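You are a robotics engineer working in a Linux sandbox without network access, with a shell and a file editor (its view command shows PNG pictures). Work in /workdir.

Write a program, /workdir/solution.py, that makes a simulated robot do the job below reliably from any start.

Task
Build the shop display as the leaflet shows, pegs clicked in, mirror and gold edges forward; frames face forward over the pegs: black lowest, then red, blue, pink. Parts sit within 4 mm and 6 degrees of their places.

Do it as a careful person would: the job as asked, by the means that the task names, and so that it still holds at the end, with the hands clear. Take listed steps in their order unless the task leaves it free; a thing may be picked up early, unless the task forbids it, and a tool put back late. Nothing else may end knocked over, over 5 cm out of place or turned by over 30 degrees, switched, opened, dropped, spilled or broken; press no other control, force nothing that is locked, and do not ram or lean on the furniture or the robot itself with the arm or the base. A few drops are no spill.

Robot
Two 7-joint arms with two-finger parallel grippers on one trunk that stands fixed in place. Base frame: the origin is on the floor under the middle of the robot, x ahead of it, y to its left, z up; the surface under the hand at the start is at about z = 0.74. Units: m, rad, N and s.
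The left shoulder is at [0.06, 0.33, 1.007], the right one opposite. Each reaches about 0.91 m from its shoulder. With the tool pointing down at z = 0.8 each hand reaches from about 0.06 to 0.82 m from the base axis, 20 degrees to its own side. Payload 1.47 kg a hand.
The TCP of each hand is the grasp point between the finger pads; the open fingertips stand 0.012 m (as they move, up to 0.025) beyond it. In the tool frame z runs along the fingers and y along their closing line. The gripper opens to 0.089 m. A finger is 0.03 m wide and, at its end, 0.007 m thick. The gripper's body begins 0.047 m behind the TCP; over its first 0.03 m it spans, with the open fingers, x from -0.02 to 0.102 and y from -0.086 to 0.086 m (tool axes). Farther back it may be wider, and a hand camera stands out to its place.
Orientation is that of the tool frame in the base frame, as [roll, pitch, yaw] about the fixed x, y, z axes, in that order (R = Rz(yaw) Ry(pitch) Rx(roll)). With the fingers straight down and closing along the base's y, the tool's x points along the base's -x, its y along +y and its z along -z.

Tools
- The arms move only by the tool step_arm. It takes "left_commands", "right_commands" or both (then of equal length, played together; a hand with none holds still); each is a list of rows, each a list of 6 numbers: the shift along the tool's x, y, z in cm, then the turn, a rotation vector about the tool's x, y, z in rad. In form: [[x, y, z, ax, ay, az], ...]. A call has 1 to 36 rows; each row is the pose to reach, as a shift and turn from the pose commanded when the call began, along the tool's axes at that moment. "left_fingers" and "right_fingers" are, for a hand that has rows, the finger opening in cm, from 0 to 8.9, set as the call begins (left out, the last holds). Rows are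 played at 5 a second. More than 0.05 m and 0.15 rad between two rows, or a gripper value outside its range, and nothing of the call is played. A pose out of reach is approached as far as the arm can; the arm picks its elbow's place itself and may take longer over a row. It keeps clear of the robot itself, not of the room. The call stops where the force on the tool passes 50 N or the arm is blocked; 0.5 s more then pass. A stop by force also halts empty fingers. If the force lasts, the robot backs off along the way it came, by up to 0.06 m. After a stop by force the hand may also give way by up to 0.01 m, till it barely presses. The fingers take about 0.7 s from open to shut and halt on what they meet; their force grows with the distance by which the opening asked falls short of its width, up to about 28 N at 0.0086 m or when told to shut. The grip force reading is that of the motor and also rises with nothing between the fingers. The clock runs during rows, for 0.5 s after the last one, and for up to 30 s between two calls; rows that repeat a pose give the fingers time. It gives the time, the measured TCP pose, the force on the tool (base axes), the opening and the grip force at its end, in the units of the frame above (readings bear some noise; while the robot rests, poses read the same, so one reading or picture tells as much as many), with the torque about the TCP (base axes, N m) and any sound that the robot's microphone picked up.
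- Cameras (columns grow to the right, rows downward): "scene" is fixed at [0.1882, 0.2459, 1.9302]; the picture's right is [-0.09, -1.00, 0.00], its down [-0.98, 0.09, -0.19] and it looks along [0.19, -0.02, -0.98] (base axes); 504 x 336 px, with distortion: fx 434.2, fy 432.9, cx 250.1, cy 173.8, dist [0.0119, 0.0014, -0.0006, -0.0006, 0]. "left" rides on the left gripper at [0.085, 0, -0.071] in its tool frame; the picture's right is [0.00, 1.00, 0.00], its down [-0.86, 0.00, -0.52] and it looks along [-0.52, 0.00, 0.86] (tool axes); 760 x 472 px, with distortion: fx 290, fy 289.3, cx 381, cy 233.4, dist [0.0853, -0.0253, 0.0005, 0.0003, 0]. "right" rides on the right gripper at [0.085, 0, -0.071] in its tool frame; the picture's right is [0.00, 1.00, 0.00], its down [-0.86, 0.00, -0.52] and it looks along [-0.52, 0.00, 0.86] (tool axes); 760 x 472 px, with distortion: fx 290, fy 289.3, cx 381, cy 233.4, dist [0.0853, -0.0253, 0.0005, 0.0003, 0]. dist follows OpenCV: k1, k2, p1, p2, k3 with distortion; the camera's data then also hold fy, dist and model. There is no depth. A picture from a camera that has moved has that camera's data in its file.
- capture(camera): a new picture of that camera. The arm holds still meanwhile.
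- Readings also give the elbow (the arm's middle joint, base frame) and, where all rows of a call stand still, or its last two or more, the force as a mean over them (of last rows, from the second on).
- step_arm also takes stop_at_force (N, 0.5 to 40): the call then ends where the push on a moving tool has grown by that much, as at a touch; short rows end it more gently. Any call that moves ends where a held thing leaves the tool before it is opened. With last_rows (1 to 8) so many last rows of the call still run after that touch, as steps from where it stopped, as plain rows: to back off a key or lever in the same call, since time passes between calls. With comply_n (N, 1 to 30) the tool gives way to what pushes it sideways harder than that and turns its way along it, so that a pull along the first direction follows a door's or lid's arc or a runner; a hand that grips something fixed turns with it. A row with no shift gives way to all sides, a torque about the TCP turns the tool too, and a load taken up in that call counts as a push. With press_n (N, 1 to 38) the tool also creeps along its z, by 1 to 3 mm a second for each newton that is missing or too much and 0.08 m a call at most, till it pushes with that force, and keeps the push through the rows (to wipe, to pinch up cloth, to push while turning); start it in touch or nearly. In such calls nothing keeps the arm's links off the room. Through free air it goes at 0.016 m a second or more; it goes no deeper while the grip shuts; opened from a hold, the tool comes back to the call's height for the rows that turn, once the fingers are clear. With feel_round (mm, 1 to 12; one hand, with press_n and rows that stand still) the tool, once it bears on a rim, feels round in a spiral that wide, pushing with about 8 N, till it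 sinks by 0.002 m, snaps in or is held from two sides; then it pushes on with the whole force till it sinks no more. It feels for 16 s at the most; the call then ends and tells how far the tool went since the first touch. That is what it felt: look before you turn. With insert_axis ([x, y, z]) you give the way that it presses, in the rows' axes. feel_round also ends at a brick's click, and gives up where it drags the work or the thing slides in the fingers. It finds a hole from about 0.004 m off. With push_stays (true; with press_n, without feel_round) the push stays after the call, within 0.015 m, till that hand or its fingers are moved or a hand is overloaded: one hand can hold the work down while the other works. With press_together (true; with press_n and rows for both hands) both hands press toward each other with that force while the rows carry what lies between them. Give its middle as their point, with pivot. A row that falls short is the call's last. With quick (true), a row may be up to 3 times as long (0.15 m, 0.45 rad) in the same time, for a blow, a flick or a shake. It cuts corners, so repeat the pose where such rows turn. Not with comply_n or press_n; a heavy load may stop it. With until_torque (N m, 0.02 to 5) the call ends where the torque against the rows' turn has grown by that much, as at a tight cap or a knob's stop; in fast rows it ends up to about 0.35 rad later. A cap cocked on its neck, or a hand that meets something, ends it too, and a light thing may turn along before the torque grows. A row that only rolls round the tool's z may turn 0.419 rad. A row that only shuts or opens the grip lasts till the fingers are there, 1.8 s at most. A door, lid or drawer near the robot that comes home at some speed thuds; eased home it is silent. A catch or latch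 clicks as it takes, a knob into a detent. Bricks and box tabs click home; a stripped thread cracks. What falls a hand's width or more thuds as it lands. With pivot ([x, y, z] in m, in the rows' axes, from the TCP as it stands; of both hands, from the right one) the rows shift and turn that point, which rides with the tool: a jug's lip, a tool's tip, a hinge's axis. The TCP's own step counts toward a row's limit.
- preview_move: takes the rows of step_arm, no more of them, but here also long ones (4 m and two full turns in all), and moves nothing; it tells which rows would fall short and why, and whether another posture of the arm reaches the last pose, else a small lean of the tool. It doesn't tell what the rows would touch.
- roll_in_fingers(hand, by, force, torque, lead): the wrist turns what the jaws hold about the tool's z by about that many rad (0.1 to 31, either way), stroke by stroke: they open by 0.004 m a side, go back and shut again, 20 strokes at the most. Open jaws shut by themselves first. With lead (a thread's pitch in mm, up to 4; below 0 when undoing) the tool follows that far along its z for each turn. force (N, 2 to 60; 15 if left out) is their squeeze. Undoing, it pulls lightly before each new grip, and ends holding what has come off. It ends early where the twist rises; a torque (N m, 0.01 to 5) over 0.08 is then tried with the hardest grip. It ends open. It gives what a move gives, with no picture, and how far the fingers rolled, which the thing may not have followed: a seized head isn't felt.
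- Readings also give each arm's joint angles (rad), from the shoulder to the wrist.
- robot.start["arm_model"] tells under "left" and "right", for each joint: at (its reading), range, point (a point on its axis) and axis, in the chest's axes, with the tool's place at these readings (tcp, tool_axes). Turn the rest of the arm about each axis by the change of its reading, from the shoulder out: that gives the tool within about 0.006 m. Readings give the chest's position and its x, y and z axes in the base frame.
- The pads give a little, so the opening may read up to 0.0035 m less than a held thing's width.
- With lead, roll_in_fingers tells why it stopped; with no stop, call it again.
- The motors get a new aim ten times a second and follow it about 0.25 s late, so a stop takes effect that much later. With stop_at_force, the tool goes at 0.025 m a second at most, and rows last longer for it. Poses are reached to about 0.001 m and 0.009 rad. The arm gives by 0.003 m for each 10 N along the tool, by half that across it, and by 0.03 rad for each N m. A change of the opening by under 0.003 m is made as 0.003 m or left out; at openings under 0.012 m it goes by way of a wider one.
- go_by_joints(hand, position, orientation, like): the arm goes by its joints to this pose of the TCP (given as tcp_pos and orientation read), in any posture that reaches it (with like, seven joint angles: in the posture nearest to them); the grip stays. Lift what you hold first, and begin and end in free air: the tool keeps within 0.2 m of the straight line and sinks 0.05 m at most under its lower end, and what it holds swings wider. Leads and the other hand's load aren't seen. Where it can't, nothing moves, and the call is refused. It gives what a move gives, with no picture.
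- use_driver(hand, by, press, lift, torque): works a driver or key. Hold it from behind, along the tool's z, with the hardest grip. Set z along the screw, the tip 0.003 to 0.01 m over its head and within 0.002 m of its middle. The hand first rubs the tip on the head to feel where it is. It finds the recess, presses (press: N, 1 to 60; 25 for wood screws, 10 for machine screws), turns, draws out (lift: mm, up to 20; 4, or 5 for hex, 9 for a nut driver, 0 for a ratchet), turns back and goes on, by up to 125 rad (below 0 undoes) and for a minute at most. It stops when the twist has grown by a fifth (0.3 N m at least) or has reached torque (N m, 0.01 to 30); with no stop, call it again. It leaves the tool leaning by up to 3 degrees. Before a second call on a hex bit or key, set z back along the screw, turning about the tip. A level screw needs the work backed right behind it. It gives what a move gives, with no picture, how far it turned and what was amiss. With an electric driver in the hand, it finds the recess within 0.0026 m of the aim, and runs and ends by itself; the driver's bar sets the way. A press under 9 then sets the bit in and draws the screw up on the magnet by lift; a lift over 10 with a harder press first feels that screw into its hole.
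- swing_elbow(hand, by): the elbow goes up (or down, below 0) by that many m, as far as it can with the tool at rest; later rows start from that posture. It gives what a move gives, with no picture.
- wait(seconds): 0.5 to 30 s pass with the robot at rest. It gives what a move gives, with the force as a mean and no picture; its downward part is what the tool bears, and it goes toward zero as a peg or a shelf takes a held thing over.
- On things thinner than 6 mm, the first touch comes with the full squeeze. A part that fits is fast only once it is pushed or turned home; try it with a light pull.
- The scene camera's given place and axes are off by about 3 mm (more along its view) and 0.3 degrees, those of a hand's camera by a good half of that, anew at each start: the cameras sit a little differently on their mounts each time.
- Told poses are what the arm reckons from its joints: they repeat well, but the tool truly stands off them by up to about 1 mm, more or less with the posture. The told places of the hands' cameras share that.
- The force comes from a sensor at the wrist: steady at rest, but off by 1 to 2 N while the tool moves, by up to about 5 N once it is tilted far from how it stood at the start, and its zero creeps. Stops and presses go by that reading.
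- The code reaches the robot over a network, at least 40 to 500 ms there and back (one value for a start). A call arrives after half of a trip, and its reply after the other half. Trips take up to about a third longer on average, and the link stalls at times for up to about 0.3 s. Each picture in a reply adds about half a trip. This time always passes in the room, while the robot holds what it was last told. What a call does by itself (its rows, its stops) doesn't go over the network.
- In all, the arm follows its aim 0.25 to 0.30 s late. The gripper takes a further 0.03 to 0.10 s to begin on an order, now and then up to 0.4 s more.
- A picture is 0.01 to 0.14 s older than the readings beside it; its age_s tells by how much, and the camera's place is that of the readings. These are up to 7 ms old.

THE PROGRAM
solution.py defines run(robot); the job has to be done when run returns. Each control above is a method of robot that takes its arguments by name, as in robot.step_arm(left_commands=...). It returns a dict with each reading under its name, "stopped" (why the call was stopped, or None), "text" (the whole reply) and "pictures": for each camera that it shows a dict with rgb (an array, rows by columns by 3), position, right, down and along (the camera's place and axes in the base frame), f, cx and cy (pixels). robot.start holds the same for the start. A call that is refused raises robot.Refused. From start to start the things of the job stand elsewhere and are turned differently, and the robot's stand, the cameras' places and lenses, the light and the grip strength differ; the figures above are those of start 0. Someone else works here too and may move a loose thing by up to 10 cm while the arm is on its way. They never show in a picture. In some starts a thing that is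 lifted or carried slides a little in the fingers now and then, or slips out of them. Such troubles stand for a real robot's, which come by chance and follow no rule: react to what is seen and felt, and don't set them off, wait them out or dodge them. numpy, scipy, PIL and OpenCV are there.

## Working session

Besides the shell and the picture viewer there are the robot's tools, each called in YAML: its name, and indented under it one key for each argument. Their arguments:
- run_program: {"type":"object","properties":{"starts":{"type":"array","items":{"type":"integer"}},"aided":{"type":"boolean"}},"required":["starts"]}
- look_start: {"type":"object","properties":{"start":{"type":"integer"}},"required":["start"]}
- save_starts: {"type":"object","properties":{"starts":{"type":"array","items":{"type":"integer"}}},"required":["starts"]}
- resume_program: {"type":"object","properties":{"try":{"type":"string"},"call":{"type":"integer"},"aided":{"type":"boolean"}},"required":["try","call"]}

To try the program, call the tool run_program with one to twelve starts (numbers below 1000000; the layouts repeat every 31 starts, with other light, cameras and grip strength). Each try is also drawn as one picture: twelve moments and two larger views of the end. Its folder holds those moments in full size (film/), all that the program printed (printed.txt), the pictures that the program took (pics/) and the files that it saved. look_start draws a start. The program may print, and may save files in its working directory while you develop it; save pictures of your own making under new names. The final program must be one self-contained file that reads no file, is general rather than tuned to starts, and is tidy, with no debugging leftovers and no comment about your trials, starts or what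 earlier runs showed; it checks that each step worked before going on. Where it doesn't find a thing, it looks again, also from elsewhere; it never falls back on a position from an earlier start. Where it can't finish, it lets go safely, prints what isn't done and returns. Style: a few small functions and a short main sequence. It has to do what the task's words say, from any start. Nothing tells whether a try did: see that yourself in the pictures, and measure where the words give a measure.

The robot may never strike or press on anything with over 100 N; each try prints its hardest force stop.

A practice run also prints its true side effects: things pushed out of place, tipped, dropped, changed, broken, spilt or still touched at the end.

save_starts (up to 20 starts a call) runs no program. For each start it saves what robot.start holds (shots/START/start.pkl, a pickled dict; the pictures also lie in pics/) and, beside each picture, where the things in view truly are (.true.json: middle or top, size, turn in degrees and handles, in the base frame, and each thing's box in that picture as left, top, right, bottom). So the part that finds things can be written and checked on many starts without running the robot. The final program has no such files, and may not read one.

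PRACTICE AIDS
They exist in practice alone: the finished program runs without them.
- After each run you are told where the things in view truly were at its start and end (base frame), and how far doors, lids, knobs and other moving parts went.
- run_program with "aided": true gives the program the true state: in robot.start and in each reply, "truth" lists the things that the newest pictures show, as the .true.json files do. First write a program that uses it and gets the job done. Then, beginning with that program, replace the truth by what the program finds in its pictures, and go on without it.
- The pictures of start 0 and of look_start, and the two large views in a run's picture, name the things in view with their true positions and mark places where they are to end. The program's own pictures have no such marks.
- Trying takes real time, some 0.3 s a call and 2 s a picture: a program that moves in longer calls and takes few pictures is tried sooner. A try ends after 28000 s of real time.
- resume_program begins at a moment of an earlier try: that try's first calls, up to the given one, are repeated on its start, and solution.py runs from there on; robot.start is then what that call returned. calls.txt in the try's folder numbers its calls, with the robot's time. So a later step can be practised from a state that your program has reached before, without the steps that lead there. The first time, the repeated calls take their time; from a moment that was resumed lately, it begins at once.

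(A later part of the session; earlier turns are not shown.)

```bash
cd /workdir && cat src/g_skills.py src/h_run.py
```

```text
# ---------------------------------------------------------------- picking, handing over and seating

def close_on(arm, thing, grasp):
    """Shuts the fingers on a thing, which the pads draw to their middle."""
    arm.set_fingers(0)
    if abs(arm.width - grasp['width']) > 2.5 * MM + thing.kind.wobble * 0.08:
        raise Trouble(f'the fingers missed the {thing.kind.name}')
    meant = inverse(grasp['tool'])
    error = place(inverse(arm.pose) @ thing.pose, grasp['at']) - place(meant, grasp['at'])
    arm.held, arm.grip = thing, pose(error * (1, 0, 1)) @ meant


def let_go(arm, away=None):
    """Opens the fingers a little and draws the hand back."""
    arm.held = None
    arm.set_fingers(arm.width + RELEASE)
    arm.shift(HOVER * (way_out(arm.aim) if away is None else away), 0.012)


def take_hold(bench, thing, hold):
    """Brings the open fingers round a thing and shuts them, looking on the way whether it is still there."""
    arm, grasp = hold.arm, hold.grasp

    def goal(back=0):
        tool = thing.pose @ grasp['entry']
        return pose(back * way_out(tool)) @ tool

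    def look_again(tolerance):
        planned, view = goal(), bench.look(arm)
        track(bench, thing, [view])
        if thing.lost or np.greater(offset(goal(), planned, 0.02 * Z), (tolerance, 25 * tolerance)).any():
            raise Trouble(f'the {thing.kind.name} is not where it was')
        return view

    shun(bench, thing, hold)
    bench.travel(arm, goal(HOVER), grasp['opening'])
    view = look_again(0.014)
    for other in bench.loose():
        if other is not thing and not other.lost and clearance(moved(grasp['taking'], thing.pose)[None], other.boxes())[0] < 0.015:
            track(bench, other, [view])
    if np.isinf(hold_costs([arm], thing.pose[None], grasp[None], True, bench.boxes(thing))):
        raise Trouble(f'there is no room round the {thing.kind.name}')
    try:
        arm.creep([goal(HOVER), goal()], 0.005, 6)
        look_again(0.006)
        if offset(arm.pose, goal())[0] > 1.5 * MM:
            arm.creep([goal()], 0.003, 6)
        if offset(arm.pose, goal())[0] > 3 * MM:
            raise Trouble(f'the fingers met something at the {thing.kind.name}')
        close_on(arm, thing, grasp)
    except Trouble:
        thing.lost = True
        arm.set_fingers(grasp['opening'])
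        arm.shift(HOVER * way_out(arm.aim))
        raise


def shun(bench, owner, hold):
    """Makes a hold that is being tried at a thing or a seat, and those like it, dearer for the next time."""
    apart, angle = offset(owner.kind.grasps['entry'], hold.grasp['entry'])
    owner.shunned[bench.arms.index(hold.arm)] += 2.5 * np.exp(-apart / 0.02 - angle / 0.5)


def pick(bench, thing, hold):
    take_hold(bench, thing, hold)
    thing.fallen, thing.origin, thing.shunned = False, thing.pose, 0 * thing.shunned
    hold.arm.shift(0.04 * Z, 0.008)


def reach_in(giver, taker, grasp):
    """Moves the taker's open fingers round the held thing. Where they come near the giver's, it goes by touching them."""
    thing, goal = giver.held, giver.held.pose @ grasp['tool']
    gap = clearance(moved(fingers(grasp['opening']), goal)[None], moved(fingers(giver.width), giver.pose))[0]
    if not taker.creep([goal @ pose(-0.03 * Z), goal @ pose(-0.006 * Z)], 0.005, 5):
        if gap < 3 * MM and taker.creep([goal @ pose((gap + 0.005) * Z)], 0.0015, 3):
            thing.pose = pose(np.clip((inverse(goal) @ taker.pose)[2, 3] - gap, -5 * MM, 5 * MM) * goal[:3, 2]) @ thing.pose
        taker.creep([thing.pose @ grasp['tool']], 0.003, 8)
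    return offset(taker.pose, thing.pose @ grasp['tool'])[0] < 2.5 * MM


def take_over(bench, giver, hold):
    """Brings the other hand round the held thing, going by its own camera, and shuts it."""
    thing, taker, grasp, play = giver.held, hold.arm, hold.grasp, Play(1.5 * MM, 0.02, 1.5 * MM, 0.02)
    track_held(bench, giver, aside=False)
    bench.travel(taker, thing.pose @ grasp['tool'] @ pose(-0.035 * Z), grasp['opening'])
    giver.set_fingers(0)
    found = refit(thing.kind.shape, [bench.look(taker)], bench.boxes(thing), [thing.pose], play, replace(play, shift=4 * MM, lift=4 * MM))
    thing.pose = found.pose if found.share > SEEN else thing.pose
    if reach_in(giver, taker, grasp):
        with contextlib.suppress(Trouble):
            close_on(taker, thing, grasp)
    if not taker.held:
        taker.set_fingers(grasp['opening'])
        taker.shift(-0.04 * taker.aim[:3, 2])
        giver.set_fingers(0)


def hand_over(bench, plan):
    giver, taker = plan.first.arm, plan.second.arm
    bench.travel(giver, plan.meeting @ inverse(giver.grip))
    for _ in range(3):
        take_over(bench, giver, plan.second)
        if taker.held:
            let_go(giver, -giver.aim[:3, 2])
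            return taker.set_fingers(0)
    raise Trouble(f'the {giver.held.kind.name} could not be handed over')


def put_down(bench, arm, spot):
    thing = arm.held
    bench.travel(arm, raised(spot, 0.035) @ inverse(arm.grip))
    track_held(bench, arm)
    goal = spot @ inverse(arm.grip)
    arm.creep([raised(goal, 0.03), raised(goal, 0.008)], 0.005, 3)
    arm.creep([raised(goal, -0.5 * MM)], 0.002, 3)
    if (arm.pose - goal)[2, 3] > 0.008:
        arm.shift(0.03 * Z)
        track_held(bench, arm, True)
        raise Trouble(f'something is in the way of putting the {thing.kind.name} down')
    let_go(arm)
    thing.pose = settled(bench, thing, thing.pose)
    track(bench, thing, [bench.look(arm)])


def seat_pose(bench, seat, views):
    """Where a seat is, going by the whole display and then by the parts that bear it."""
    track(bench, bench.plinth, views, 0.004)
    if bench.plinth.lost:
        track(bench, bench.plinth, views, 0.05)
    others, play = bench.boxes(*(each.thing for each in seat.on)), Play(0.4 * MM, 0.002, 0.2 * MM, 0.0005)
    found = fit(shape_of(*seat.on), views, others, bench.plinth.pose, play, pivot=seat.at[:3, 3])
    return (found.pose if found.share > SEEN else bench.plinth.pose) @ seat.at


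def misfit(thing, where):
    """How far a thing is from a pose, as a share of what is let pass."""
    shape, poses = thing.kind.shape, where @ thing.kind.twins
    apart, angles = offset(thing.pose, poses, shape.centre)
    angles = math.acos(min(1, thing.pose[:3, 2] @ where[:3, 2])) / 3 if shape is PEG else angles
    proud = place(thing.pose - poses, shape.corners)[..., 2].max(1) * bool(thing.kind.push)
    return np.maximum(np.maximum(apart, 0.85 * proud) / (3.2 * MM), angles / 0.08).min()


def touch_down(arm, home, clear, beyond=1.5 * MM):
    """Comes down on a pose from so far above it till the load touches something, and tells how far above the pose that is."""
    over = raised(home, clear)
    arm.creep([raised(arm.pose, max(0, (over - arm.pose)[2, 3])), over, over, raised(home, -beyond)], 0.0013, 3.5)
    return (arm.pose - home)[2, 3]


def work_in(arm, kind, home, step):
    """Lowers a part to its home pose, and tells whether it gets there. From the rim it is tried to each side, and then felt in."""
    def height():
        return (arm.pose - home)[2, 3] / MM

    def sinks(aside):
        touch_down(arm, pose(aside) @ home, (min(height(), kind.depth) + 2.5) * MM)
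        if kind.push and not kind.drop and 1.2 < height() < min(kind.depth - 0.7, 6.6):
            arm.bear(0.7 * kind.push, 2)
            arm.bear(1, 1)
        return height() < min(0.55 * kind.depth, 6.6)

    if not sinks(np.zeros(3)) and kind.push:
        along = unit(np.cross(Z, arm.pose[:3, 1]))
        along *= step * math.copysign(1, np.cross((arm.load - arm.idle)[1], Z) @ along)
        if not any(sinks(side * along) for side in ((0, 1, -1) if kind.sidestep else (1, -1, 0))):
            arm.feel_round(kind.push)
    return height() < 3


def find_hole(arm, kind, home, along):
    """Touches the shelf beside the hole with the peg, and tells whether the peg then sinks below that at the hole."""
    home = raised(home, touch_down(arm, pose(0.009 * along) @ home, (arm.pose - home)[2, 3], 0.006) - kind.depth * MM)
    if touch_down(arm, home, (kind.depth + 2.5) * MM) > 2.8 * MM:
        arm.feel_round(kind.push)
    return -MM < (arm.pose - home)[2, 3] < 2.8 * MM


def insert(bench, arm, seat, twin):
    """Brings the held part into its seat, looking again at each stage, and lets go once it is seen or felt to be in."""
    thing, kind, where = arm.held, seat.kind, bench.plinth.pose @ seat.at

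    def goal(above, ahead=0):
        return where @ pose(np.array([0, -ahead, above + kind.drop]) * MM) @ twin @ inverse(arm.grip)

    def look_again(aside=None):
        nonlocal where
        where = seat_pose(bench, seat, track_held(bench, arm, aside))
        return misfit(thing, raised(where, kind.drop * MM)) < 1

    def lower(step):
        if bench.plinth.lost or offset(arm.pose, goal(kind.depth + 26, kind.sidestep))[0] > 0.014:
            return False
        near = goal(kind.depth + 5, kind.sidestep / 4)
        if arm.creep([goal(kind.depth + 20, kind.sidestep), goal(kind.depth + 8, kind.sidestep), near], 0.005, 5):
            look_again(True)
            return False
        arm.settle()
        look_again(False)
        if bench.plinth.lost or offset(arm.pose, goal(kind.depth + 5))[0] > 0.007:
            return False
        if kind.shape is PEG:
            return find_hole(arm, kind, goal(0), where[:3, 0])
        return work_in(arm, kind, goal(0), step) and look_again(False) or look_again(True)

    for tried, step in enumerate((1.8, 3, 1.3, 2.2, 3.8)[:3 if kind.shape is PEG else 5]):
        bench.travel(arm, goal(kind.depth + 26, kind.sidestep))
        start = arm.aim
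        look_again(True if tried and kind.shape is PEG else None)
        if lower(step * MM):
            let_go(arm)
            thing.pose = raised(thing.pose, -kind.drop * MM)
            return where
        arm.shift((start - arm.aim)[2, 3] * Z, 0.006)
        arm.settle()
        if bench.plinth.lost:
            bench.park(arm)
            seek(bench, bench.plinth)
            where = bench.plinth.pose @ seat.at
    raise Trouble(f'the {kind.name} does not go into its place')


def click_in(arm, top):
    """Presses on the top of a peg with the shut fingertips, harder each time, and tells whether it has clicked."""
    touch, clicks = pose(top + tip_of(0) * Z - arm.aim[:3, 3]) @ arm.aim, arm.clicks
    arm.play(arm.through([raised(touch, 0.02), raised(touch, 0.02), raised(touch, 0.01)], 0.008), 0)
    arm.settle()
    if arm.creep([raised(touch, 0.006), raised(touch, -0.004)], 0.002, 4):
        start = arm.pose
        for force in (17, 27, 36, 44):
            if arm.clicks == clicks and offset(arm.pose, start)[0] < 3.5 * MM:
                arm.bear(force, 2 if force < 25 else 3)
    arm.play(arm.through([raised(touch, 0.04)], 0.012), 0.03)
    return arm.clicks > clicks


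def sits_right(bench, seat, thing, views):
    """Measures a part against its seat."""
    where, shape = seat_pose(bench, seat, views), thing.kind.shape
    play = Play(2.5 * MM, 5 * MM / shape.size, 2.5 * MM, 2.5 * MM / shape.size)
    found = refit(shape, views, bench.boxes(thing), [thing.pose], play, replace(play, shift=4 * MM, lift=4 * MM))
    thing.pose, thing.lost = found.pose if found.share > SEEN else thing.pose, found.share < 1.7 * SEEN
    return not bench.plinth.lost and found.share > SEEN and misfit(thing, where) < 1


def confirm(bench, seat, thing, views):
    """Enters a part in its seat if views of its face show it there. If not, it counts as loose again."""
    seat.thing = None
    points, distance = place(bench.plinth.pose @ seat.at, thing.kind.shape.corners), 0.15 + thing.kind.shape.size / 2
    if all(abs(unit(view.camera[:3, 3] - thing.centre()) @ thing.pose[:3, :3] @ thing.kind.face) < 0.3 for view in views):
        views = [*views, look_at(bench, points, distance, views)]
    if sits_right(bench, seat, thing, views) or sits_right(bench, seat, thing, look_round(bench, points, distance)):
        bench.enter(seat, thing)
    else:
        thing.fallen = True
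        raise Trouble(f'the {thing.kind.name} does not sit right')


def draw_display(bench):
    """Takes hold of a seated side panel and draws the display to its site."""
    seats, grasps, around = bench.seats[1:3], KINDS['side panel'].grasps, bench.boxes(*(seat.thing for seat in bench.built()))
    costs = np.array([pick_costs(bench, seat.thing, bench.boxes(seat.thing)) for seat in seats])
    costs += hold_costs(bench.arms, np.array([bench.site @ seat.at for seat in seats]), grasps, False, around).swapaxes(0, 1)
    for seat, hand, grasp in cheapest(costs, 1):
        arm, motion = bench.arms[hand], bench.site @ inverse(settled(bench, bench.plinth, bench.plinth.pose))
        take_hold(bench, seats[seat].thing, Hold(arm, grasps[grasp]))
        start = arm.pose
        arm.creep([motion @ arm.aim], 0.004, 16)
        bench.note(bench.plinth, arm.pose @ inverse(start) @ bench.plinth.pose)
        let_go(arm)
        track(bench, bench.plinth, [bench.look(arm)], 0.02)


def draw_shelf(bench, thing):
    """Presses the shut fingertips on a shelf that is out of reach, and draws it to where it can be picked."""
    presses, around, shifts = pinches((0, 5, 7), X, -Z, 0, 0, spare=0), bench.boxes(thing), np.linspace(-0.12, 0.12, 13)
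    places = thing.pose @ pose(np.outer(shifts, Y))
    ways = moved(thing.kind.hull, raised(thing.pose, 2 * MM) @ pose(np.linspace(0, shifts, 5).T[..., None] * Y))[..., 0]
    picks = hold_costs(bench.arms, places, thing.kind.grasps, True, around).min((0, 2)) + 10 * np.abs(shifts)
    costs = sum(hold_costs(bench.arms, each, presses, True, around) for each in (thing.pose[None], places))
    for hand, end, press in cheapest(costs + np.where(clearance(ways, around) > MM, picks, math.inf)[:, None], 1):
        arm, tool, motion = bench.arms[hand], thing.pose @ presses[press]['tool'], places[end] @ inverse(thing.pose)
        bench.travel(arm, raised(tool, HOVER), 0)
        if not arm.creep([raised(tool, 0.006)], 0.005, 3):
            arm.creep([raised(tool, -0.005)], 0.002, 3)
            arm.bear(5, 2)
            arm.creep([motion @ arm.pose], 0.004, 10)
            thing.pose = pose((arm.pose - tool)[:3, 3] * (1, 1, 0)) @ thing.pose
        arm.play(arm.through([raised(arm.aim, HOVER)], 0.012))
        return track(bench, thing, [bench.look(arm)], 0.04)
    raise Trouble('the hands can not get at the shelf')


# ---------------------------------------------------------------- the job

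def spots_for(bench, arm):
    """Where a hand could put what it holds: back where it came from, on clear spots as it can rest, or else just as it is held."""
    thing, grasp, around = arm.held, np.zeros(1, GRASP), bench.boxes(arm.held)
    grasp['tool'], grasp['leaving'] = inverse(arm.grip), moved(swept_hand(arm.width, arm.width + RELEASE), inverse(arm.grip))
    for resting in (None, *thing.kind.resting, lowered(thing)):
        spots = thing.origin[None] if resting is None else free_spots(bench, thing, resting, around, 200)
        if len(spots):
            yield from (spots[spot] for _, spot, _ in cheapest(hold_costs([arm], spots, grasp, False, around), 3))


def empty_hands(bench):
    """Puts down whatever a hand still holds; where there is no spot for it, straight below."""
    for arm in (arm for arm in bench.arms if arm.held):
        for spot in itertools.islice(spots_for(bench, arm), 5):
            with contextlib.suppress(Trouble):
                put_down(bench, arm, spot)
            if not arm.held:
                break
        else:
            with contextlib.suppress(Trouble):
                arm.held.lost = arm.held.fallen = True
                arm.creep([lowered(arm.held) @ inverse(arm.grip)], 0.005, 4)
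                let_go(arm)


def attempt(step, bench, *arguments):
    """Runs a step. If it goes wrong, tells so and frees the hands."""
    try:
        step(bench, *arguments)
    except Trouble as trouble:
        print(trouble)
        empty_hands(bench)


def find_lost(bench, kind=None):
    """Seeks the plinth and the parts that have gone out of sight; a second time only those of the kind that is needed."""
    for thing in [bench.plinth, *bench.loose()]:
        if thing.lost and (thing is bench.plinth or not thing.missing or bench.loose(kind)[0] is thing):
            attempt(seek, bench, thing)


def outlook(bench, thing):
    """The seat that a part will go to, the site of the display by then, and what will stand round the part."""
    seat = next(seat for seat in bench.seats if seat.kind is thing.kind and not seat.thing)
    site = bench.plinth.pose if bench.site is None else bench.site
    used = {each.kind for each in bench.seats[:bench.seats.index(seat)]} - {seat.kind}
    gone = [each.thing for each in bench.built()] + [each for each in bench.loose() if each.kind in used]
    return seat, site, joined([bench.boxes(thing, *gone), display_before(bench, seat, site)])


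def set_aside(bench, thing, keep_out):
    """Moves a part to a spot from where it can go to its seat later."""
    seat, site, later = outlook(bench, thing)
    plan = plan_aside(bench, thing, pick_costs(bench, thing, bench.boxes(thing)), Seating(bench, seat, site, later), joined([later, keep_out]))
    if not plan.first:
        raise Trouble(f'there is no way to put the {thing.kind.name} aside')
    pick(bench, thing, plan.first)
    put_down(bench, plan.first.arm, plan.spot)


def unblock(bench, thing):
    """Puts aside a neighbour that keeps the hands from a part, or draws a far shelf nearer."""
    for other in sorted(bench.loose(), key=lambda other: length(other.centre() - thing.centre()))[1:5]:
        if np.isfinite(pick_costs(bench, thing, bench.boxes(thing, other))).any():
            return set_aside(bench, other, moved(box('grey', 70, 70, 70), pose(thing.centre())))
    if thing.kind.shape is not SHELF:
        raise Trouble(f'the hands can not get at the {thing.kind.name}')
    draw_shelf(bench, thing)


def make_room(bench):
    """Puts aside the parts that the display would run into on the way to its site, or would shut in as it grows."""
    way = joined([] if bench.site is None else [swept_plinth(bench, bench.site)])
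    for thing in bench.loose():
        if not thing.lost and thing.kind.shape not in (PANEL, MIRROR):
            later = pick_costs(bench, thing, outlook(bench, thing)[2]).min()
            now = pick_costs(bench, thing, bench.boxes(thing)).min() if later > 4 else later
            if math.isinf(now) and math.isinf(later):
                attempt(unblock, bench, thing)
            elif later > now + 4 or clearance(thing.boxes()[None], way)[0] < 0.012:
                attempt(set_aside, bench, thing, way)


def prepare(bench):
    """Makes room for the display and, once its side panels stand, draws it nearer if it is too far away."""
    for _ in range(5):
        find_lost(bench)
        bench.site, before = choose_site(bench), {thing: thing.pose for thing in [bench.plinth, *bench.loose()]}
        make_room(bench)
        if all(thing.pose is was and (thing.missing or not thing.lost) for thing, was in before.items()):
            if bench.site is None or not bench.seats[2].thing:
                return
            attempt(draw_display, bench)
    bench.site = None


def bring(bench, seat):
    """Takes a part to its seat, or a step nearer to it."""
    things = [thing for thing in bench.loose(seat.kind) if not thing.lost]
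    if not things:
        return
    seating = Seating(bench, seat, bench.plinth.pose, bench.boxes(*things))
    plans = ((thing, best_plan(bench, thing, seating)) for thing in sorted(things, key=lambda thing: not thing.fallen))
    thing, plan = next(((thing, plan) for thing, plan in plans if plan.first), (things[0], None))
    if plan is None:
        return unblock(bench, thing)
    pick(bench, thing, plan.first)
    if plan.spot is not None:
        return put_down(bench, plan.first.arm, plan.spot)
    if plan.second:
        hand_over(bench, plan)
    hold = plan.second or plan.first
    clicks = hold.arm.clicks
    shun(bench, seat, hold)
    where = insert(bench, hold.arm, seat, plan.twin)
    if thing.kind.shape is PEG and (hold.arm.clicks > clicks or click_in(hold.arm, place(where, 21 * MM * Z))):
        return bench.enter(seat, thing)
    confirm(bench, seat, thing, [bench.look(hold.arm)])
    seat.clicked = thing.kind.shape is not PEG


def fill(bench, seat):
    """Gets a part of the right kind into a seat, in as many goes as that takes."""
    for _ in range(12):
        if not seat.thing and not any(arm.held for arm in bench.arms):
            find_lost(bench, seat.kind)
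            attempt(bring, bench, seat)
    if not seat.thing:
        raise Trouble(f'no {seat.kind.name} could be put in its place')


def inspect(bench):
    """Looks the display over, and puts right those of its free parts that have been upset."""
    free = [seat for seat in bench.seats if not any(seat in other.on for other in bench.seats)]
    views = look_round(bench, place(bench.plinth.pose, np.array([seat.at[:3, 3] for seat in free])), 0.3, 3)
    for seat in free:
        attempt(confirm, bench, seat, seat.thing, views)
    for seat in free:
        fill(bench, seat)


def build(bench):
    survey(bench, overview(bench))
    for seat in bench.seats[1:]:
        if seat in bench.seats[1:4:2]:
            prepare(bench)
        fill(bench, seat)
    inspect(bench)


def run(robot):
    cv2.setNumThreads(1)
    bench = Bench(robot)
    attempt(build, bench)
    for arm in bench.arms:
        attempt(Bench.park, bench, arm)
    missing = [seat.kind.name for seat in bench.seats if not (seat.thing and seat.clicked)]
    print('not done: ' + ', '.join(missing) if missing else 'the display is built')
```

```bash
cd /workdir && cat src/a_geometry.py src/b_vision.py
```

```text
"""Builds the shop display of the leaflet from the parts on the bench.

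Every part, rack and gripper is a set of painted boxes. The same boxes serve to find a part in the
pictures, to measure its pose, and to keep the arms clear. Poses are 4 x 4 matrices; shapes are in mm.
"""
import contextlib
import functools
import itertools
import math
from dataclasses import dataclass, field, replace

import cv2
import numpy as np
from scipy.linalg import block_diag
from scipy.spatial.transform import Rotation

MM = 0.001
TABLE = 0.74
X, Y, Z = np.eye(3)
RANDOM = np.random.default_rng(0)


# ---------------------------------------------------------------- poses and boxes

def pose(at=(0, 0, 0), turn=(0, 0, 0)):
    at, turn = np.broadcast_arrays(np.array(at, float), np.array(turn, float))
    result = np.zeros(at.shape[:-1] + (4, 4))
    result[..., :3, :3] = Rotation.from_rotvec(turn.reshape(-1, 3).copy()).as_matrix().reshape(at.shape + (3,))
    result[..., :3, 3], result[..., 3, 3] = at, 1
    return result


def pose_of(x, y, z, at):
    result = np.eye(4)
    result[:3] = np.transpose([x, y, z, at])
    return result


def turn_about(point, turn):
    return pose(point) @ pose(turn=turn) @ pose(-np.asarray(point))


def turn_of(poses):
    return Rotation.from_matrix(poses[..., :3, :3]).as_rotvec()


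def place(poses, points):
    """Points of a body in the outer frame, for one pose or many."""
    if np.ndim(points) == 1:
        return poses[..., :3, :3] @ points + poses[..., :3, 3]
    return points @ poses[..., :3, :3].swapaxes(-1, -2) + poses[..., None, :3, 3]


def length(vectors):
    return np.linalg.norm(vectors, axis=-1)


def unit(vectors):
    return vectors / (length(vectors)[..., None] + 1e-12)


inverse = np.linalg.inv
BOX = np.dtype([('pose', float, (4, 4)), ('half', float, 3), ('paint', 'U8')])
SIGNS = np.array(list(itertools.product((-1, 1), repeat=3)))


def box(paint, *spans):
    """A box from its spans along x, y and z; a single number stands for a span about zero."""
    ends = np.array([span if np.ndim(span) else (-span, span) for span in spans]) * MM
    return np.array([(pose(ends.mean(1)), np.ptp(ends, axis=1) / 2, paint)], BOX)


def wire(paint, points, deep, wide):
    """Bars from point to point, so deep along y and so wide across."""
    bars = []
    for a, b in zip(np.array(points[:-1]), np.array(points[1:])):
        along = unit(b - a)
        across = unit(np.cross(along, Y))
        bars.append((pose_of(along, np.cross(across, along), across, (a + b) / 2 * MM),
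                     np.array([length(b - a), deep, wide]) / 2 * MM, paint))
    return np.array(bars, BOX)


def cylinder(paint, radius, span, sides=8):
    half = math.pi / sides
    slab = box(paint, radius * math.cos(half), radius * math.sin(half), span)
    return moved(slab, pose(turn=np.outer(np.arange(sides // 2) * 2 * half, Z))).ravel()


def moved(boxes, poses):
    placed = poses[..., None, :, :] @ boxes['pose']
    result = np.broadcast_to(boxes, placed.shape[:-2]).copy()
    result['pose'] = placed
    return result


def joined(groups):
    return np.concatenate([np.zeros(0, BOX), *groups])


def corners(boxes):
    return place(boxes['pose'], SIGNS * boxes['half'][..., None, :])


def cast(origin, rays, boxes):
    """For each ray: how far along it the first box is met, which box that is, and its normal there."""
    axes, half = boxes['pose'][:, :3, :3], boxes['half'].T[..., None].astype('f4')
    start = np.einsum('mi,mij->jm', origin - boxes['pose'][:, :3, 3], axes)[..., None].astype('f4')
    ways = (axes.transpose(2, 0, 1) @ rays.T + 1e-9).astype('f4')
    middle, spread = -start / ways, half / np.abs(ways)
    enters, leaves = middle - spread, (middle + spread).min(0)
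    enter = enters.max(0)
    enter[(enter > leaves) | (enter < 0)] = np.inf
    first, each = enter.argmin(0), np.arange(len(rays))
    normals = axes[first, :, enters[:, first, each].argmax(0)]
    return enter[first, each], first, -normals * np.sign((normals * rays).sum(1))[:, None]


def separation(a, b):
    """For pairs of boxes: the widest gap between them along any of their axes, or across two of them."""
    u, v = (np.ascontiguousarray(boxes['pose'][:, :3].transpose(2, 1, 0), 'f4') for boxes in (a, b))
    crossed = np.cross(u[:3, None], v[None, :3], axis=2).reshape(9, 3, -1)
    lines = np.concatenate([u[:3], v[:3], crossed])
    spans = np.concatenate([u[:3] * a['half'].T[:, None], v[:3] * b['half'].T[:, None], u[3:] - v[3:]], dtype='f4')
    along, sizes = np.abs(np.einsum('lin,sin->sln', lines, spans)), np.linalg.norm(lines, axis=1)
    return ((along[6] - along[:6].sum(0) - 1e-7) / (sizes + 1e-6)).max(0)


def clearance(bodies, obstacles, enough=0.03):
    """For each row of boxes, its gap to the obstacles (below zero where they overlap)."""
    flat, gaps = bodies.ravel(), np.full(bodies.size, enough)
    points, radii = flat['pose'][:, :, 3].T.astype('f4', order='C'), length(flat['half']).astype('f4')
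    near = [np.flatnonzero((np.abs(to_local @ points) - half).max(0) < radii + enough) for to_local, half in
            zip(inverse(obstacles['pose'])[:, :3].astype('f4'), obstacles['half'][..., None].astype('f4'))]
    own, other = np.concatenate([np.zeros(0, int), *near]), np.repeat(np.arange(len(near)), [len(each) for each in near])
    for first in range(0, len(own), 2000):
        pairs = slice(first, first + 2000)
        np.minimum.at(gaps, own[pairs], separation(flat[own[pairs]], obstacles[other[pairs]]))
    return gaps.reshape(bodies.shape).min(-1)


class Shape:
    """Boxes, with points along their edges that the pictures are compared with."""

    def __init__(self, *groups):
        self.boxes = joined(groups)
        self.corners = corners(self.boxes).reshape(-1, 3)
        self.centre = (self.corners.min(0) + self.corners.max(0)) / 2
        self.size = length(np.ptp(self.corners, axis=0))
        edges = []
        for frame, half, paint in self.boxes:
            for axis in np.flatnonzero(half > 1.9 * MM):
                count = math.ceil(math.sqrt(half[axis] / self.size * 250))
                along = np.outer((np.arange(count) + 0.5) / count * 2 - 1, frame[:3, axis] * half[axis])
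                for signs in SIGNS[SIGNS[:, axis] > 0] * (np.arange(3) != axis):
                    inward = -frame[:3, :3] @ (signs * np.minimum(half, self.size / 30))
                    edges += [(point, frame[:3, axis], frame[:3, :3] @ signs, inward, paint)
                              for point in place(frame, signs * half) + along]
        edges = np.array(edges, [(name, float, 3) for name in ('at', 'along', 'out', 'in')] + [('paint', 'U8')])
        local = place(inverse(self.boxes['pose']), edges['at'] + 0.2 * MM * edges['out'])
        self.edges = RANDOM.permutation(edges[~(np.abs(local) < self.boxes['half'][:, None]).all(2).any(0)])


# ---------------------------------------------------------------- the parts
# Axes as in the finished display: x to the viewer's right, y to the back, z up, from the middle of the foot.

def side_panel():
    treads = [box('navy', 2.5, (50 * k - 111, 50 * k - 61), (0, 34 + 28 * k)) for k in range(4)]
    tabs = [box('navy', 2.5, (50 * k - 96, 50 * k - 76), (34 + 28 * k, 39 + 28 * k)) for k in range(4)]
    prongs = [box('navy', 2.5, span, (116, 150)) for span in ((89, 97.5), (102.5, 111))]
    return Shape(*treads, *tabs, box('navy', 2.5, (89, 111), (0, 116)), *prongs)


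def spectacles(paint):
    angles = np.linspace(0, 2 * math.pi, 13)
    rim = np.c_[34.4 + 25.1 * np.cos(angles), -1.4 + 1.9 * np.cos(angles), 23.3 + 21.6 * np.sin(angles)]
    front = ((rim, 2.5), ([(0, -4.2, 34.8), (10, -3.1, 32.1)], 2.9), ([(57, 0.4, 31.4), (68, 3.6, 31.4)], 4.3))
    inner = [(-66, 6.2, 32.4), (15.9, 6.4, 32.3), (32, 6.6, 25.3), (55.7, 6.4, 2)]
    outer = [(66, 6.2, 32.4), (-15.7, 17.8, 32.3), (-31, 20.1, 25.3), (-54.6, 23.3, 2)]
    return Shape(*(wire(paint, np.multiply(points, (side, 1, 1)), 3.6, wide) for side in (-1, 1) for points, wide in front),
                 wire(paint, inner, 2, 3.8), wire(paint, outer, 2, 3.8))


PLINTH = Shape(box('wood', 98, 128, (0, 17.5)), box('shade', 50.3, (-118.3, -113.7), (17.5, 17.6)),
               *(box('shade', (x - 2.8, x + 2.8), (-102.3, 120.3), (17.5, 17.6)) for x in (-78, 78)),
               *(box('wood', span, 128, (17.5, 20)) for span in ((-98, -90), (90, 98))),
               *(box('wood', 98, span, (17.5, 20)) for span in ((-128, -124), (124, 128))))
PANEL = side_panel()
SHELF = Shape(box('white', 90, (-20, 24), (0, 5)), box('gold', 90, (-24, -20), (0, 5)),
              box('shade', 2.7, (-13.7, -8.3), (-0.1, 5.1)),
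              *(box('shade', (x - 2.9, x + 2.9), 10.4, (-0.1, 5.1)) for x in (-78, 78)))
PEG = Shape(cylinder('gold', 3, (0, 5)), cylinder('gold', 6.5, (5, 17), 12), cylinder('gold', 5, (16.8, 20.8)))
MIRROR = Shape(box('white', 90, 2, (0, 100)), box('white', 30, 2, (100, 112)), box('glass', 71, (-2.1, -2), (16, 94)))
HEADER = Shape(box('teal', 75, 6, (0, 40)))
PLATE = Shape(box('red', 50, 2, (0, 34)))
FRAMES = {paint: spectacles(paint) for paint in ('black', 'red', 'blue', 'pink')}

RAILS = Shape(*(box('grey', (x - 6, x + 6), 150, (0, 12)) for x in (-50, 50)))
PANEL_RACK = Shape(box('grey', 37, 120, (0, 17)))
MIRROR_RACK = Shape(box('grey', (-200, 100), (-87, 13), (0, 17)))
DISH = Shape(box('purple', 25, 25, (0, 15)))
CARTON = Shape(box('card', 80, 55, (0, 90)))
LEAFLET = Shape(moved(box('white', 212, (0, 4), (0, 300)), pose(turn=-0.496 * X)))


def tip_of(opening):
    """How far the fingertips stand beyond the TCP."""
    return -0.0305 + math.sqrt(0.055 ** 2 - (opening / 2 - 0.009) ** 2)


def fingers(opening, pieces=((14.8, 7.5, 17.5, 0), (14.8, 8.5, 38, 17.5))):
    """Pairs of boxes, each so wide, so thick from the pad outward, and from so far to so far behind the tip."""
    tip, pad = tip_of(opening) / MM, opening / 2 / MM
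    return joined(box('black', wide, sorted((side * pad, side * (pad + thick))), (tip - far, tip - near))
                  for wide, thick, far, near in pieces for side in (-1, 1))


def gripper(opening):
    """Fingers, knuckles, body and camera in the tool frame."""
    knuckles = (7.5, 55 - 0.11 * opening / MM, 107, 62)
    return joined([fingers(opening, ((14.8, 7.5, 38, 0), (10, 15, 38, 12), (15, 23, 54, 38), (15, 33, 72, 54), knuckles)),
                   box('white', (-22, 28), 52, (-85, -47)), box('white', (-55, 38), 50, (-160, -85)),
                   box('black', (28, 105), 17, (-110, -58))])


# ---------------------------------------------------------------- seeing

ANY = (-9, -9, 369, 369)
PAINTS = {  # Ranges of hue (degrees), saturation and brightness: from, wholly from, wholly to, to.
    'table': [((125, 140, 158, 167), (0.15, 0.27, 0.6, 0.7), (0.15, 0.25, 2, 2))],
    'teal': [((161, 170, 190, 198), (0.2, 0.33, 2, 2), (0.06, 0.14, 2, 2)),
             ((152, 160, 190, 198), (0.56, 0.68, 2, 2), (0.06, 0.14, 2, 2))],
    'navy': [((180, 200, 242, 255), (0.1, 0.2, 2, 2), (0.02, 0.08, 0.68, 0.8))],
    'blue': [((175, 212, 245, 258), (0.28, 0.45, 2, 2), (0.12, 0.22, 2, 2))],
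    'red': [((-16, -8, 12, 26), (0.25, 0.52, 2, 2), (0.15, 0.28, 2, 2))],
    'pink': [((-40, -25, 8, 25), (0.06, 0.17, 0.42, 0.55), (0.36, 0.52, 2, 2))],
    'gold': [((36, 42, 65, 95), (0.28, 0.45, 2, 2), (0.14, 0.26, 2, 2)),
             ((28, 34, 65, 95), (0.58, 0.7, 2, 2), (0.14, 0.26, 2, 2)),
             ((28, 36, 105, 122), (0.5, 0.62, 2, 2), (0.05, 0.1, 0.33, 0.45))],
    'wood': [((18, 25, 41, 48), (0.2, 0.3, 0.8, 2), (0.12, 0.3, 2, 2))],
    'card': [((18, 25, 56, 66), (0.25, 0.36, 2, 2), (0.12, 0.24, 2, 2))],
    'purple': [((250, 265, 300, 315), (0.25, 0.4, 2, 2), (0.06, 0.14, 2, 2))],
    'white': [(ANY, (-1, -1, 0.17, 0.27), (0.5, 0.72, 2, 2))],
    'grey': [(ANY, (-1, -1, 0.16, 0.28), (-1, -1, 0.7, 0.85))],
    'black': [(ANY, (-1, -1, 0.36, 0.52), (-1, -1, 0.17, 0.42))],
    'shade': [(ANY, (-1, -1, 2, 2), (-1, -1, 0.35, 0.7))],
    'glass': [(ANY, (-1, -1, 2, 2), (-1, -1, 0.5, 0.7))]}


class View:
    """A picture freed of its distortion, with the pose of its camera and the robot's boxes at that time."""

    def __init__(self, picture, camera, robot_boxes, gain):
        self.camera, self.robot_boxes, self.gain, self.known = camera, robot_boxes, gain, {}
        self.focal, self.middle = np.array([picture['f'], picture['fy']]), np.array([picture['cx'], picture['cy']]) - 0.5
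        self.lens = np.r_[np.c_[np.diag(self.focal), self.middle], [Z]]
        whole = np.dstack([picture['rgb'], np.full(picture['rgb'].shape[:2], 255)]).astype(np.uint8)
        flat = cv2.undistort(whole, self.lens, np.array(picture['dist'], float))
        self.rgb, self.valid = cv2.GaussianBlur(flat[..., :3], (0, 0), 0.5), (flat[..., 3] == 255).astype(np.uint8)
        self.hsv = cv2.cvtColor(self.rgb, cv2.COLOR_RGB2HSV_FULL)

    def project(self, points):
        local = (points - self.camera[:3, 3]) @ self.camera[:3, :3]
        return local[..., :2] / np.maximum(local[..., 2:], 0.005) * self.focal + self.middle, local[..., 2]

    def rays(self, pixels):
        return np.c_[(pixels - self.middle) / self.focal, np.ones(len(pixels))] @ self.camera[:3, :3].T

    def likeness(self, paint):
        """How much each pixel looks like this paint, from 0 to 255."""
        if paint not in self.known:
            level, ramp, layers = np.arange(256) / 256, (0, 255, 255, 0), []
            for hue, saturation, brightness in PAINTS[paint]:
                table = np.dstack([np.interp((level * 360 - hue[0]) % 360 + hue[0] + 1e-6, hue, ramp),
                                   np.interp(level, saturation, ramp), np.interp(level * self.gain, brightness, ramp)])
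                h, s, v = cv2.split(cv2.LUT(self.hsv, table.astype(np.uint8)))
                layers.append(np.minimum(np.minimum(h, s), v))
            self.known[paint] = np.max(layers, 0) * self.valid
        return self.known[paint]

    def cover(self, boxes, shown=True):
        """The pixels of these boxes, or of those that are to be shown as far as higher ones leave them in sight."""
        mask, points = np.zeros_like(self.valid), corners(boxes)
        (pixels, depths), shown = self.project(points), np.broadcast_to(shown, len(boxes))
        for k in np.argsort(points[..., 2].max(1)):
            if depths[k].max() > 0.005:
                cv2.fillConvexPoly(mask, cv2.convexHull(np.rint(pixels[k]).astype(np.int32)), int(shown[k]))
        return grown(mask, 2)

    def evidence(self, paints, others):
        """Likeness to each paint, without the pixels that the robot and other things account for."""
        told = np.maximum(self.cover(self.robot_boxes) * 255, grown(255 - grown(255 - self.likeness('black'), 9), 9) * ('black' in paints))
        for paint in set(others['paint']):
            shown = others['paint'] == paint
            told = np.maximum(told, (self.cover(others, shown) if paint == 'wood' else self.cover(others[shown])) * self.likeness(paint))
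        return np.array([cv2.subtract(self.likeness(paint), grown(told, 1)) for paint in paints])


def grown(image, pixels):
    return cv2.dilate(image, np.ones((2 * pixels + 1,) * 2, np.uint8))


def sample(image, pixels):
    return cv2.remap(image, pixels.astype('f4'), None, cv2.INTER_LINEAR) if len(pixels) else np.zeros(pixels.shape[:2])


@dataclass
class Play:
    """How far a thing may be off: within a plane (shift, turn) and out of it (lift, tilt)."""
    shift: float
    turn: float
    lift: float = 1 * MM
    tilt: float = 0.004
    normal: np.ndarray = field(default_factory=Z.copy)

    def spread(self):
        along, zero = np.outer(self.normal, self.normal), np.zeros((3, 3))
        across = np.eye(3) - along
        return np.block([[self.shift * across + self.lift * along, zero], [zero, self.turn * along + self.tilt * across]])


def nudged(poses, pivot, steps):
    centre = place(poses, pivot)
    return pose(centre + steps[..., :3], steps[..., 3:]) @ pose(-centre) @ poses


class Search:
    """Finds poses that put a shape's paints inside its edges, and not outside them."""

    def __init__(self, shape, views, others):
        edges = shape.edges[shape.edges['paint'] != 'glass'][:200]
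        paints, self.paint = np.unique(edges['paint'], return_inverse=True)
        self.shape, self.views = shape, views
        self.points = np.stack([edges['at'] + edges['in'], edges['at'] + edges['out'] * max(2.5 * MM, shape.size / 40)], 1)
        self.sharp = [view.evidence(paints, others) for view in views]
        self.soft = [np.array([cv2.blur(layer, (5, 5)) for layer in layers]) for layers in self.sharp]

    def score(self, poses, images, count):
        points = self.points[:count].reshape(-1, 3)
        points, total = np.c_[points, np.ones(len(points))].T.astype('f4'), 0
        weights = np.tile(np.float32([1, -0.7]), points.shape[1] // 2)
        for view, layers in zip(self.views, images):
            rows = (view.lens @ inverse(view.camera)[:3] @ poses).astype('f4').swapaxes(0, 1)
            u, v, depth = rows @ points
            depth = np.maximum(depth, 0.005)
            v = np.clip(v / depth, 0, layers.shape[1] - 1) + np.repeat(self.paint[:count], 2).astype('f4') * layers.shape[1]
            total = total + cv2.remap(np.concatenate(layers), u / depth, v, cv2.INTER_NEAREST) @ weights
        return total

    def guesses(self, resting, inside):
        """Poses like the resting ones, turned anyhow, with a point of the shape on a pixel of its paint."""
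        main, count = np.bincount(self.paint).argmax(), 24000 // len(self.views)
        found = [resting[:1]]
        for view, layers in zip(self.views, self.sharp):
            pixels = np.argwhere(layers[main] > 100)[:, ::-1]
            if len(pixels):
                poses = pose(turn=np.outer(RANDOM.uniform(0, 2 * math.pi, count), Z)) @ RANDOM.choice(resting, count)
                own = place(poses, RANDOM.choice(self.points[self.paint == main, :1], count))[:, 0]
                rays, eye = view.rays(RANDOM.choice(pixels, count)), view.camera[:3, 3]
                poses[:, :3, 3] += eye + rays * ((own[:, 2] - eye[2]) / np.minimum(rays[:, 2], -0.01))[:, None] - own
                found.append(poses[inside(place(poses, self.shape.centre))])
        return np.concatenate(found)

    def distinct(self, poses, scores, count):
        """The best poses, leaving out those that are nearly the same as a better one."""
        marks, left, picked = place(poses, self.points[:12, 0]), np.argsort(-scores), []
        while len(left) and len(picked) < count:
            picked.append(left[0])
            left = left[length(marks[left] - marks[left[0]]).max(1) > max(5 * MM, self.shape.size / 25)]
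        return poses[picked]

    def climb(self, poses, play, keep):
        """The best poses reached from these by ever smaller random steps, best first."""
        poses = poses[np.argsort(-self.score(poses, self.soft, 24))[:2500]]
        poses = self.distinct(poses, self.score(poses, self.soft, 80), keep)
        for stage in range(10):
            steps = RANDOM.normal(size=(len(poses), 24 + 4 * stage, 6)) @ play.spread() * 0.72 ** stage
            steps *= RANDOM.random(steps.shape[:2])[..., None] * (np.arange(steps.shape[1]) > 0)[:, None]
            tries = nudged(poses[:, None], self.shape.centre, steps)
            scores = self.score(tries.reshape(-1, 4, 4), self.soft if stage < 6 else self.sharp, 80 + 13 * stage)
            scores = scores.reshape(len(poses), -1)
            poses = self.distinct(tries[np.arange(len(poses)), scores.argmax(1)], scores.max(1), max(3, len(poses) * 0.72))
        return poses


class Outline:
    """The edges of a shape that show in a view, and what lies on their two sides."""

    def __init__(self, view, shape, where, others):
        edges = shape.edges[:800]
        pixels, depth = view.project(place(where, edges['at']))
        along, out = (view.project(place(where, edges['at'] + 1e-4 * edges[way]))[0] - pixels for way in ('along', 'out'))
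        normals = unit(along[:, ::-1] * (1, -1))
        normals *= np.where((normals * out).sum(1) < 0, -1, 1)[:, None]
        keep = (depth > 0.03) & (length(along) * depth > 0.006)
        keep &= sample(view.valid, pixels[:, None] + normals[:, None] * [[-4], [4]]).min(1) > 0
        others = joined([others, view.robot_boxes])
        spots = view.project(corners(others))[0]
        near = (spots.max(1) > pixels.min(0) - 2).all(1) & (spots.min(1) < pixels.max(0) + 2).all(1)
        boxes, eye = joined([moved(shape.boxes, where), others[near]]), view.camera[:3, 3]
        keep[keep] = cast(eye, view.rays(pixels[keep]), boxes)[0] > depth[keep] - 0.8 * MM
        pixels, normals, depth = pixels[keep], normals[keep], depth[keep]
        paint, own, upness, hidden = [], [], [], False
        for side in (-1.2, 1.2):
            far, which, normal = cast(eye, view.rays(pixels + side * normals), boxes)
            paint.append(np.where(np.isinf(far), 'table', boxes['paint'][which]))
            own.append(np.isfinite(far) & (which < len(shape.boxes)))
            upness.append(np.where(np.isinf(far), 1, normal[:, 2]))
            hidden = hidden | (~own[-1] & (far < depth - 2 * MM))
        same, step = paint[0] == paint[1], upness[0] - upness[1]
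        shows = own[0] & ~hidden & (~same | (np.abs(step) > 0.6))
        self.view, self.at, self.normals = view, edges['at'][keep][shows], normals[shows]
        self.inner, self.outer = paint[0][shows], np.where(own[1], paint[1], '')[shows]
        self.crease = (same * np.sign(step))[shows, None]

    def measure(self, where, reach):
        """For each edge point: the pixel where the edge is seen, and how clearly."""
        view, offsets = self.view, np.arange(-2 * reach - 3, 2 * reach + 4) / 2
        pixels = view.project(place(where, self.at))[0]
        lines = pixels[:, None] + self.normals[:, None] * offsets[:, None]
        colours = sample(view.rgb, lines).astype(float)
        slope = length(colours[:, 4:-2] - colours[:, 2:-4])
        darkens = np.sign(colours[:, :-6].sum(2) - colours[:, 6:].sum(2))
        fits = np.zeros_like(slope)
        for paint in set(self.inner) | set(self.outer) - {''}:
            like = sample(view.likeness(paint), lines) / 255
            before, after = like[:, :-6], like[:, 6:]
            inner = np.where(self.crease, (darkens == self.crease) * np.minimum(before, after) * 0.6, before - after)
            fits = np.maximum(fits, (self.inner == paint)[:, None] * inner)
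            fits = np.maximum(fits, (self.outer == paint)[:, None] * (self.crease == 0) * (after - before))
        offsets = offsets[3:-3]
        best = (np.sqrt(slope) * fits * np.exp(-(offsets / reach) ** 2)).argmax(1)
        centre, each = offsets[best], np.arange(len(best))
        for _ in range(3):
            weights = slope ** 2 * np.exp(-(offsets - centre[:, None]) ** 2 / 1.5) + 1e-9
            centre = weights @ offsets / weights.sum(1)
        clear = np.minimum(1, 2.5 * fits[each, best]) * np.clip(slope[each, best] / 6 - 0.5, 0, 1)
        return pixels + self.normals * centre[:, None], clear

    def errors(self, where, seen, pivot):
        """How far the seen edges are from the shape's, and how that changes with a small step of the shape."""
        view, points = self.view, place(where, self.at)
        pixels, depth = view.project(points)
        by_shift = np.c_[self.normals * view.focal, -(self.normals * (pixels - view.middle)).sum(1)] / depth[:, None]
        by_shift = by_shift @ view.camera[:3, :3].T
        return ((seen - pixels) * self.normals).sum(1), np.c_[by_shift, np.cross(points - place(where, pivot), by_shift)]


@dataclass
class Fit:
    pose: np.ndarray
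    matched: float = 0.0
    expected: int = 0

    @property
    def share(self):
        return self.matched / (self.expected + 4)

    @property
    def worth(self):
        return self.share * self.matched


def fit(shape, views, others, start, play, guess=None, pivot=None):
    """Lays the shape's edges on those in the views, keeping within the play about the guess.

    Blur moves all edges in or out a little. That swell is found along with the pose, lest it be taken for distance.
    """
    where, guess, swell = start, start if guess is None else guess, 0
    pivot, stiffness = shape.centre if pivot is None else pivot, block_diag(inverse(play.spread() @ play.spread()), 1 / 0.4 ** 2)
    for stage, reach in enumerate((7, 4, 3, 3)):
        if stage % 2 == 0:
            outlines = [o for o in (Outline(view, shape, where, others) for view in views) if len(o.at) > 3]
        if not outlines:
            return Fit(start)
        seen, clear = zip(*(o.measure(where, reach) for o in outlines))
        clear = np.concatenate(clear)
        for scale in np.geomspace(reach * 0.7, reach * 0.3, 4):
            errors, slopes = map(np.concatenate, zip(*(o.errors(where, s, pivot) for o, s in zip(outlines, seen))))
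            errors, slopes = errors - swell, np.c_[slopes, np.ones(len(slopes))]
            weights = clear / (1 + (errors / scale) ** 2) ** 2
            weights *= 1.5 * min(1, 60 / (weights.sum() + 1e-9))
            off = np.r_[place(where, pivot) - place(guess, pivot), turn_of(where @ inverse(guess)), swell]
            step = np.linalg.solve(slopes.T * weights @ slopes + stiffness, slopes.T @ (weights * errors) - stiffness @ off)
            where, swell = nudged(where, pivot, step[:6]), np.clip(swell + step[6], -1, 1)
    return Fit(where, (clear * np.exp(-(errors / 1.5) ** 2)).sum(), len(clear))


def calibrated(mount, views, opening):
    """The camera's true pose on its hand, from where the open fingers show in views taken in the tool frame."""
    shape, play = Shape(fingers(opening)), Play(1.8 * MM, 0.002, 1.8 * MM, 0.002)
    found = Fit(np.eye(4))
    for _ in range(2):
        found = fit(shape, views, gripper(opening)[4:10], found.pose, play, np.eye(4), mount[:3, 3])
    return inverse(found.pose) @ mount if found.share > 0.5 else mount


def best_fit(shape, views, others, starts, play):
    return max((fit(shape, views, others, start, play) for start in starts), key=lambda found: found.worth)


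def turned_round(shape, where):
    """The pose that is most easily taken for this one."""
    return where @ turn_about(shape.centre, math.pi * (X if shape is PEG else Z))


def refit(shape, views, others, starts, play, roam):
    """The fit at the first of these poses, unless one within the roaming play of any of them is clearly better."""
    near = fit(shape, views, others, starts[0], play)
    steps = RANDOM.normal(size=(300, len(starts), 6)) @ roam.spread()
    poses = Search(shape, views, others).climb(nudged(np.array(starts), shape.centre, steps).reshape(-1, 4, 4), roam, 12)
    far = best_fit(shape, views, others, poses[:2], play)
    return far if far.worth > 1.15 * near.worth + 0.5 else near


def find(shape, views, others, resting, play, inside):
    """Looks for a shape wherever its centre is inside, in poses like the resting ones."""
    search = Search(shape, views, others)
    poses = search.climb(search.guesses(resting, inside), replace(play, shift=shape.size / 4, turn=0.6), 48)
    return best_fit(shape, views, others, [*poses[:3], turned_round(shape, poses[0])], play)


def bench_outline(views):
    """The corners of the green top, from where the views show it."""
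    xs, ys = np.meshgrid(np.arange(0.1, 1.2, 0.005), np.arange(-0.7, 1.1, 0.005))
    cells = np.dstack([xs, ys, np.full_like(xs, TABLE)])
    green = np.any([sample(view.likeness('table') * (view.hsv[..., 1] > 80), view.project(cells)[0]) > 128 for view in views], 0)
    pieces = cv2.connectedComponents(cv2.erode(green.astype(np.uint8), np.ones((3, 3), np.uint8)))[1]
    largest = np.bincount(pieces[pieces > 0]).argmax()
    return cv2.convexHull(cells[pieces == largest][:, :2].astype('f4'))[:, 0]


def within(outline, points):
    """How far the points lie inside a convex outline."""
    inward = unit((np.roll(outline, -1, 0) - outline)[:, ::-1] * (-1, 1))
    return (points[..., :2] @ inward.T - (outline * inward).sum(1)).min(-1)
```

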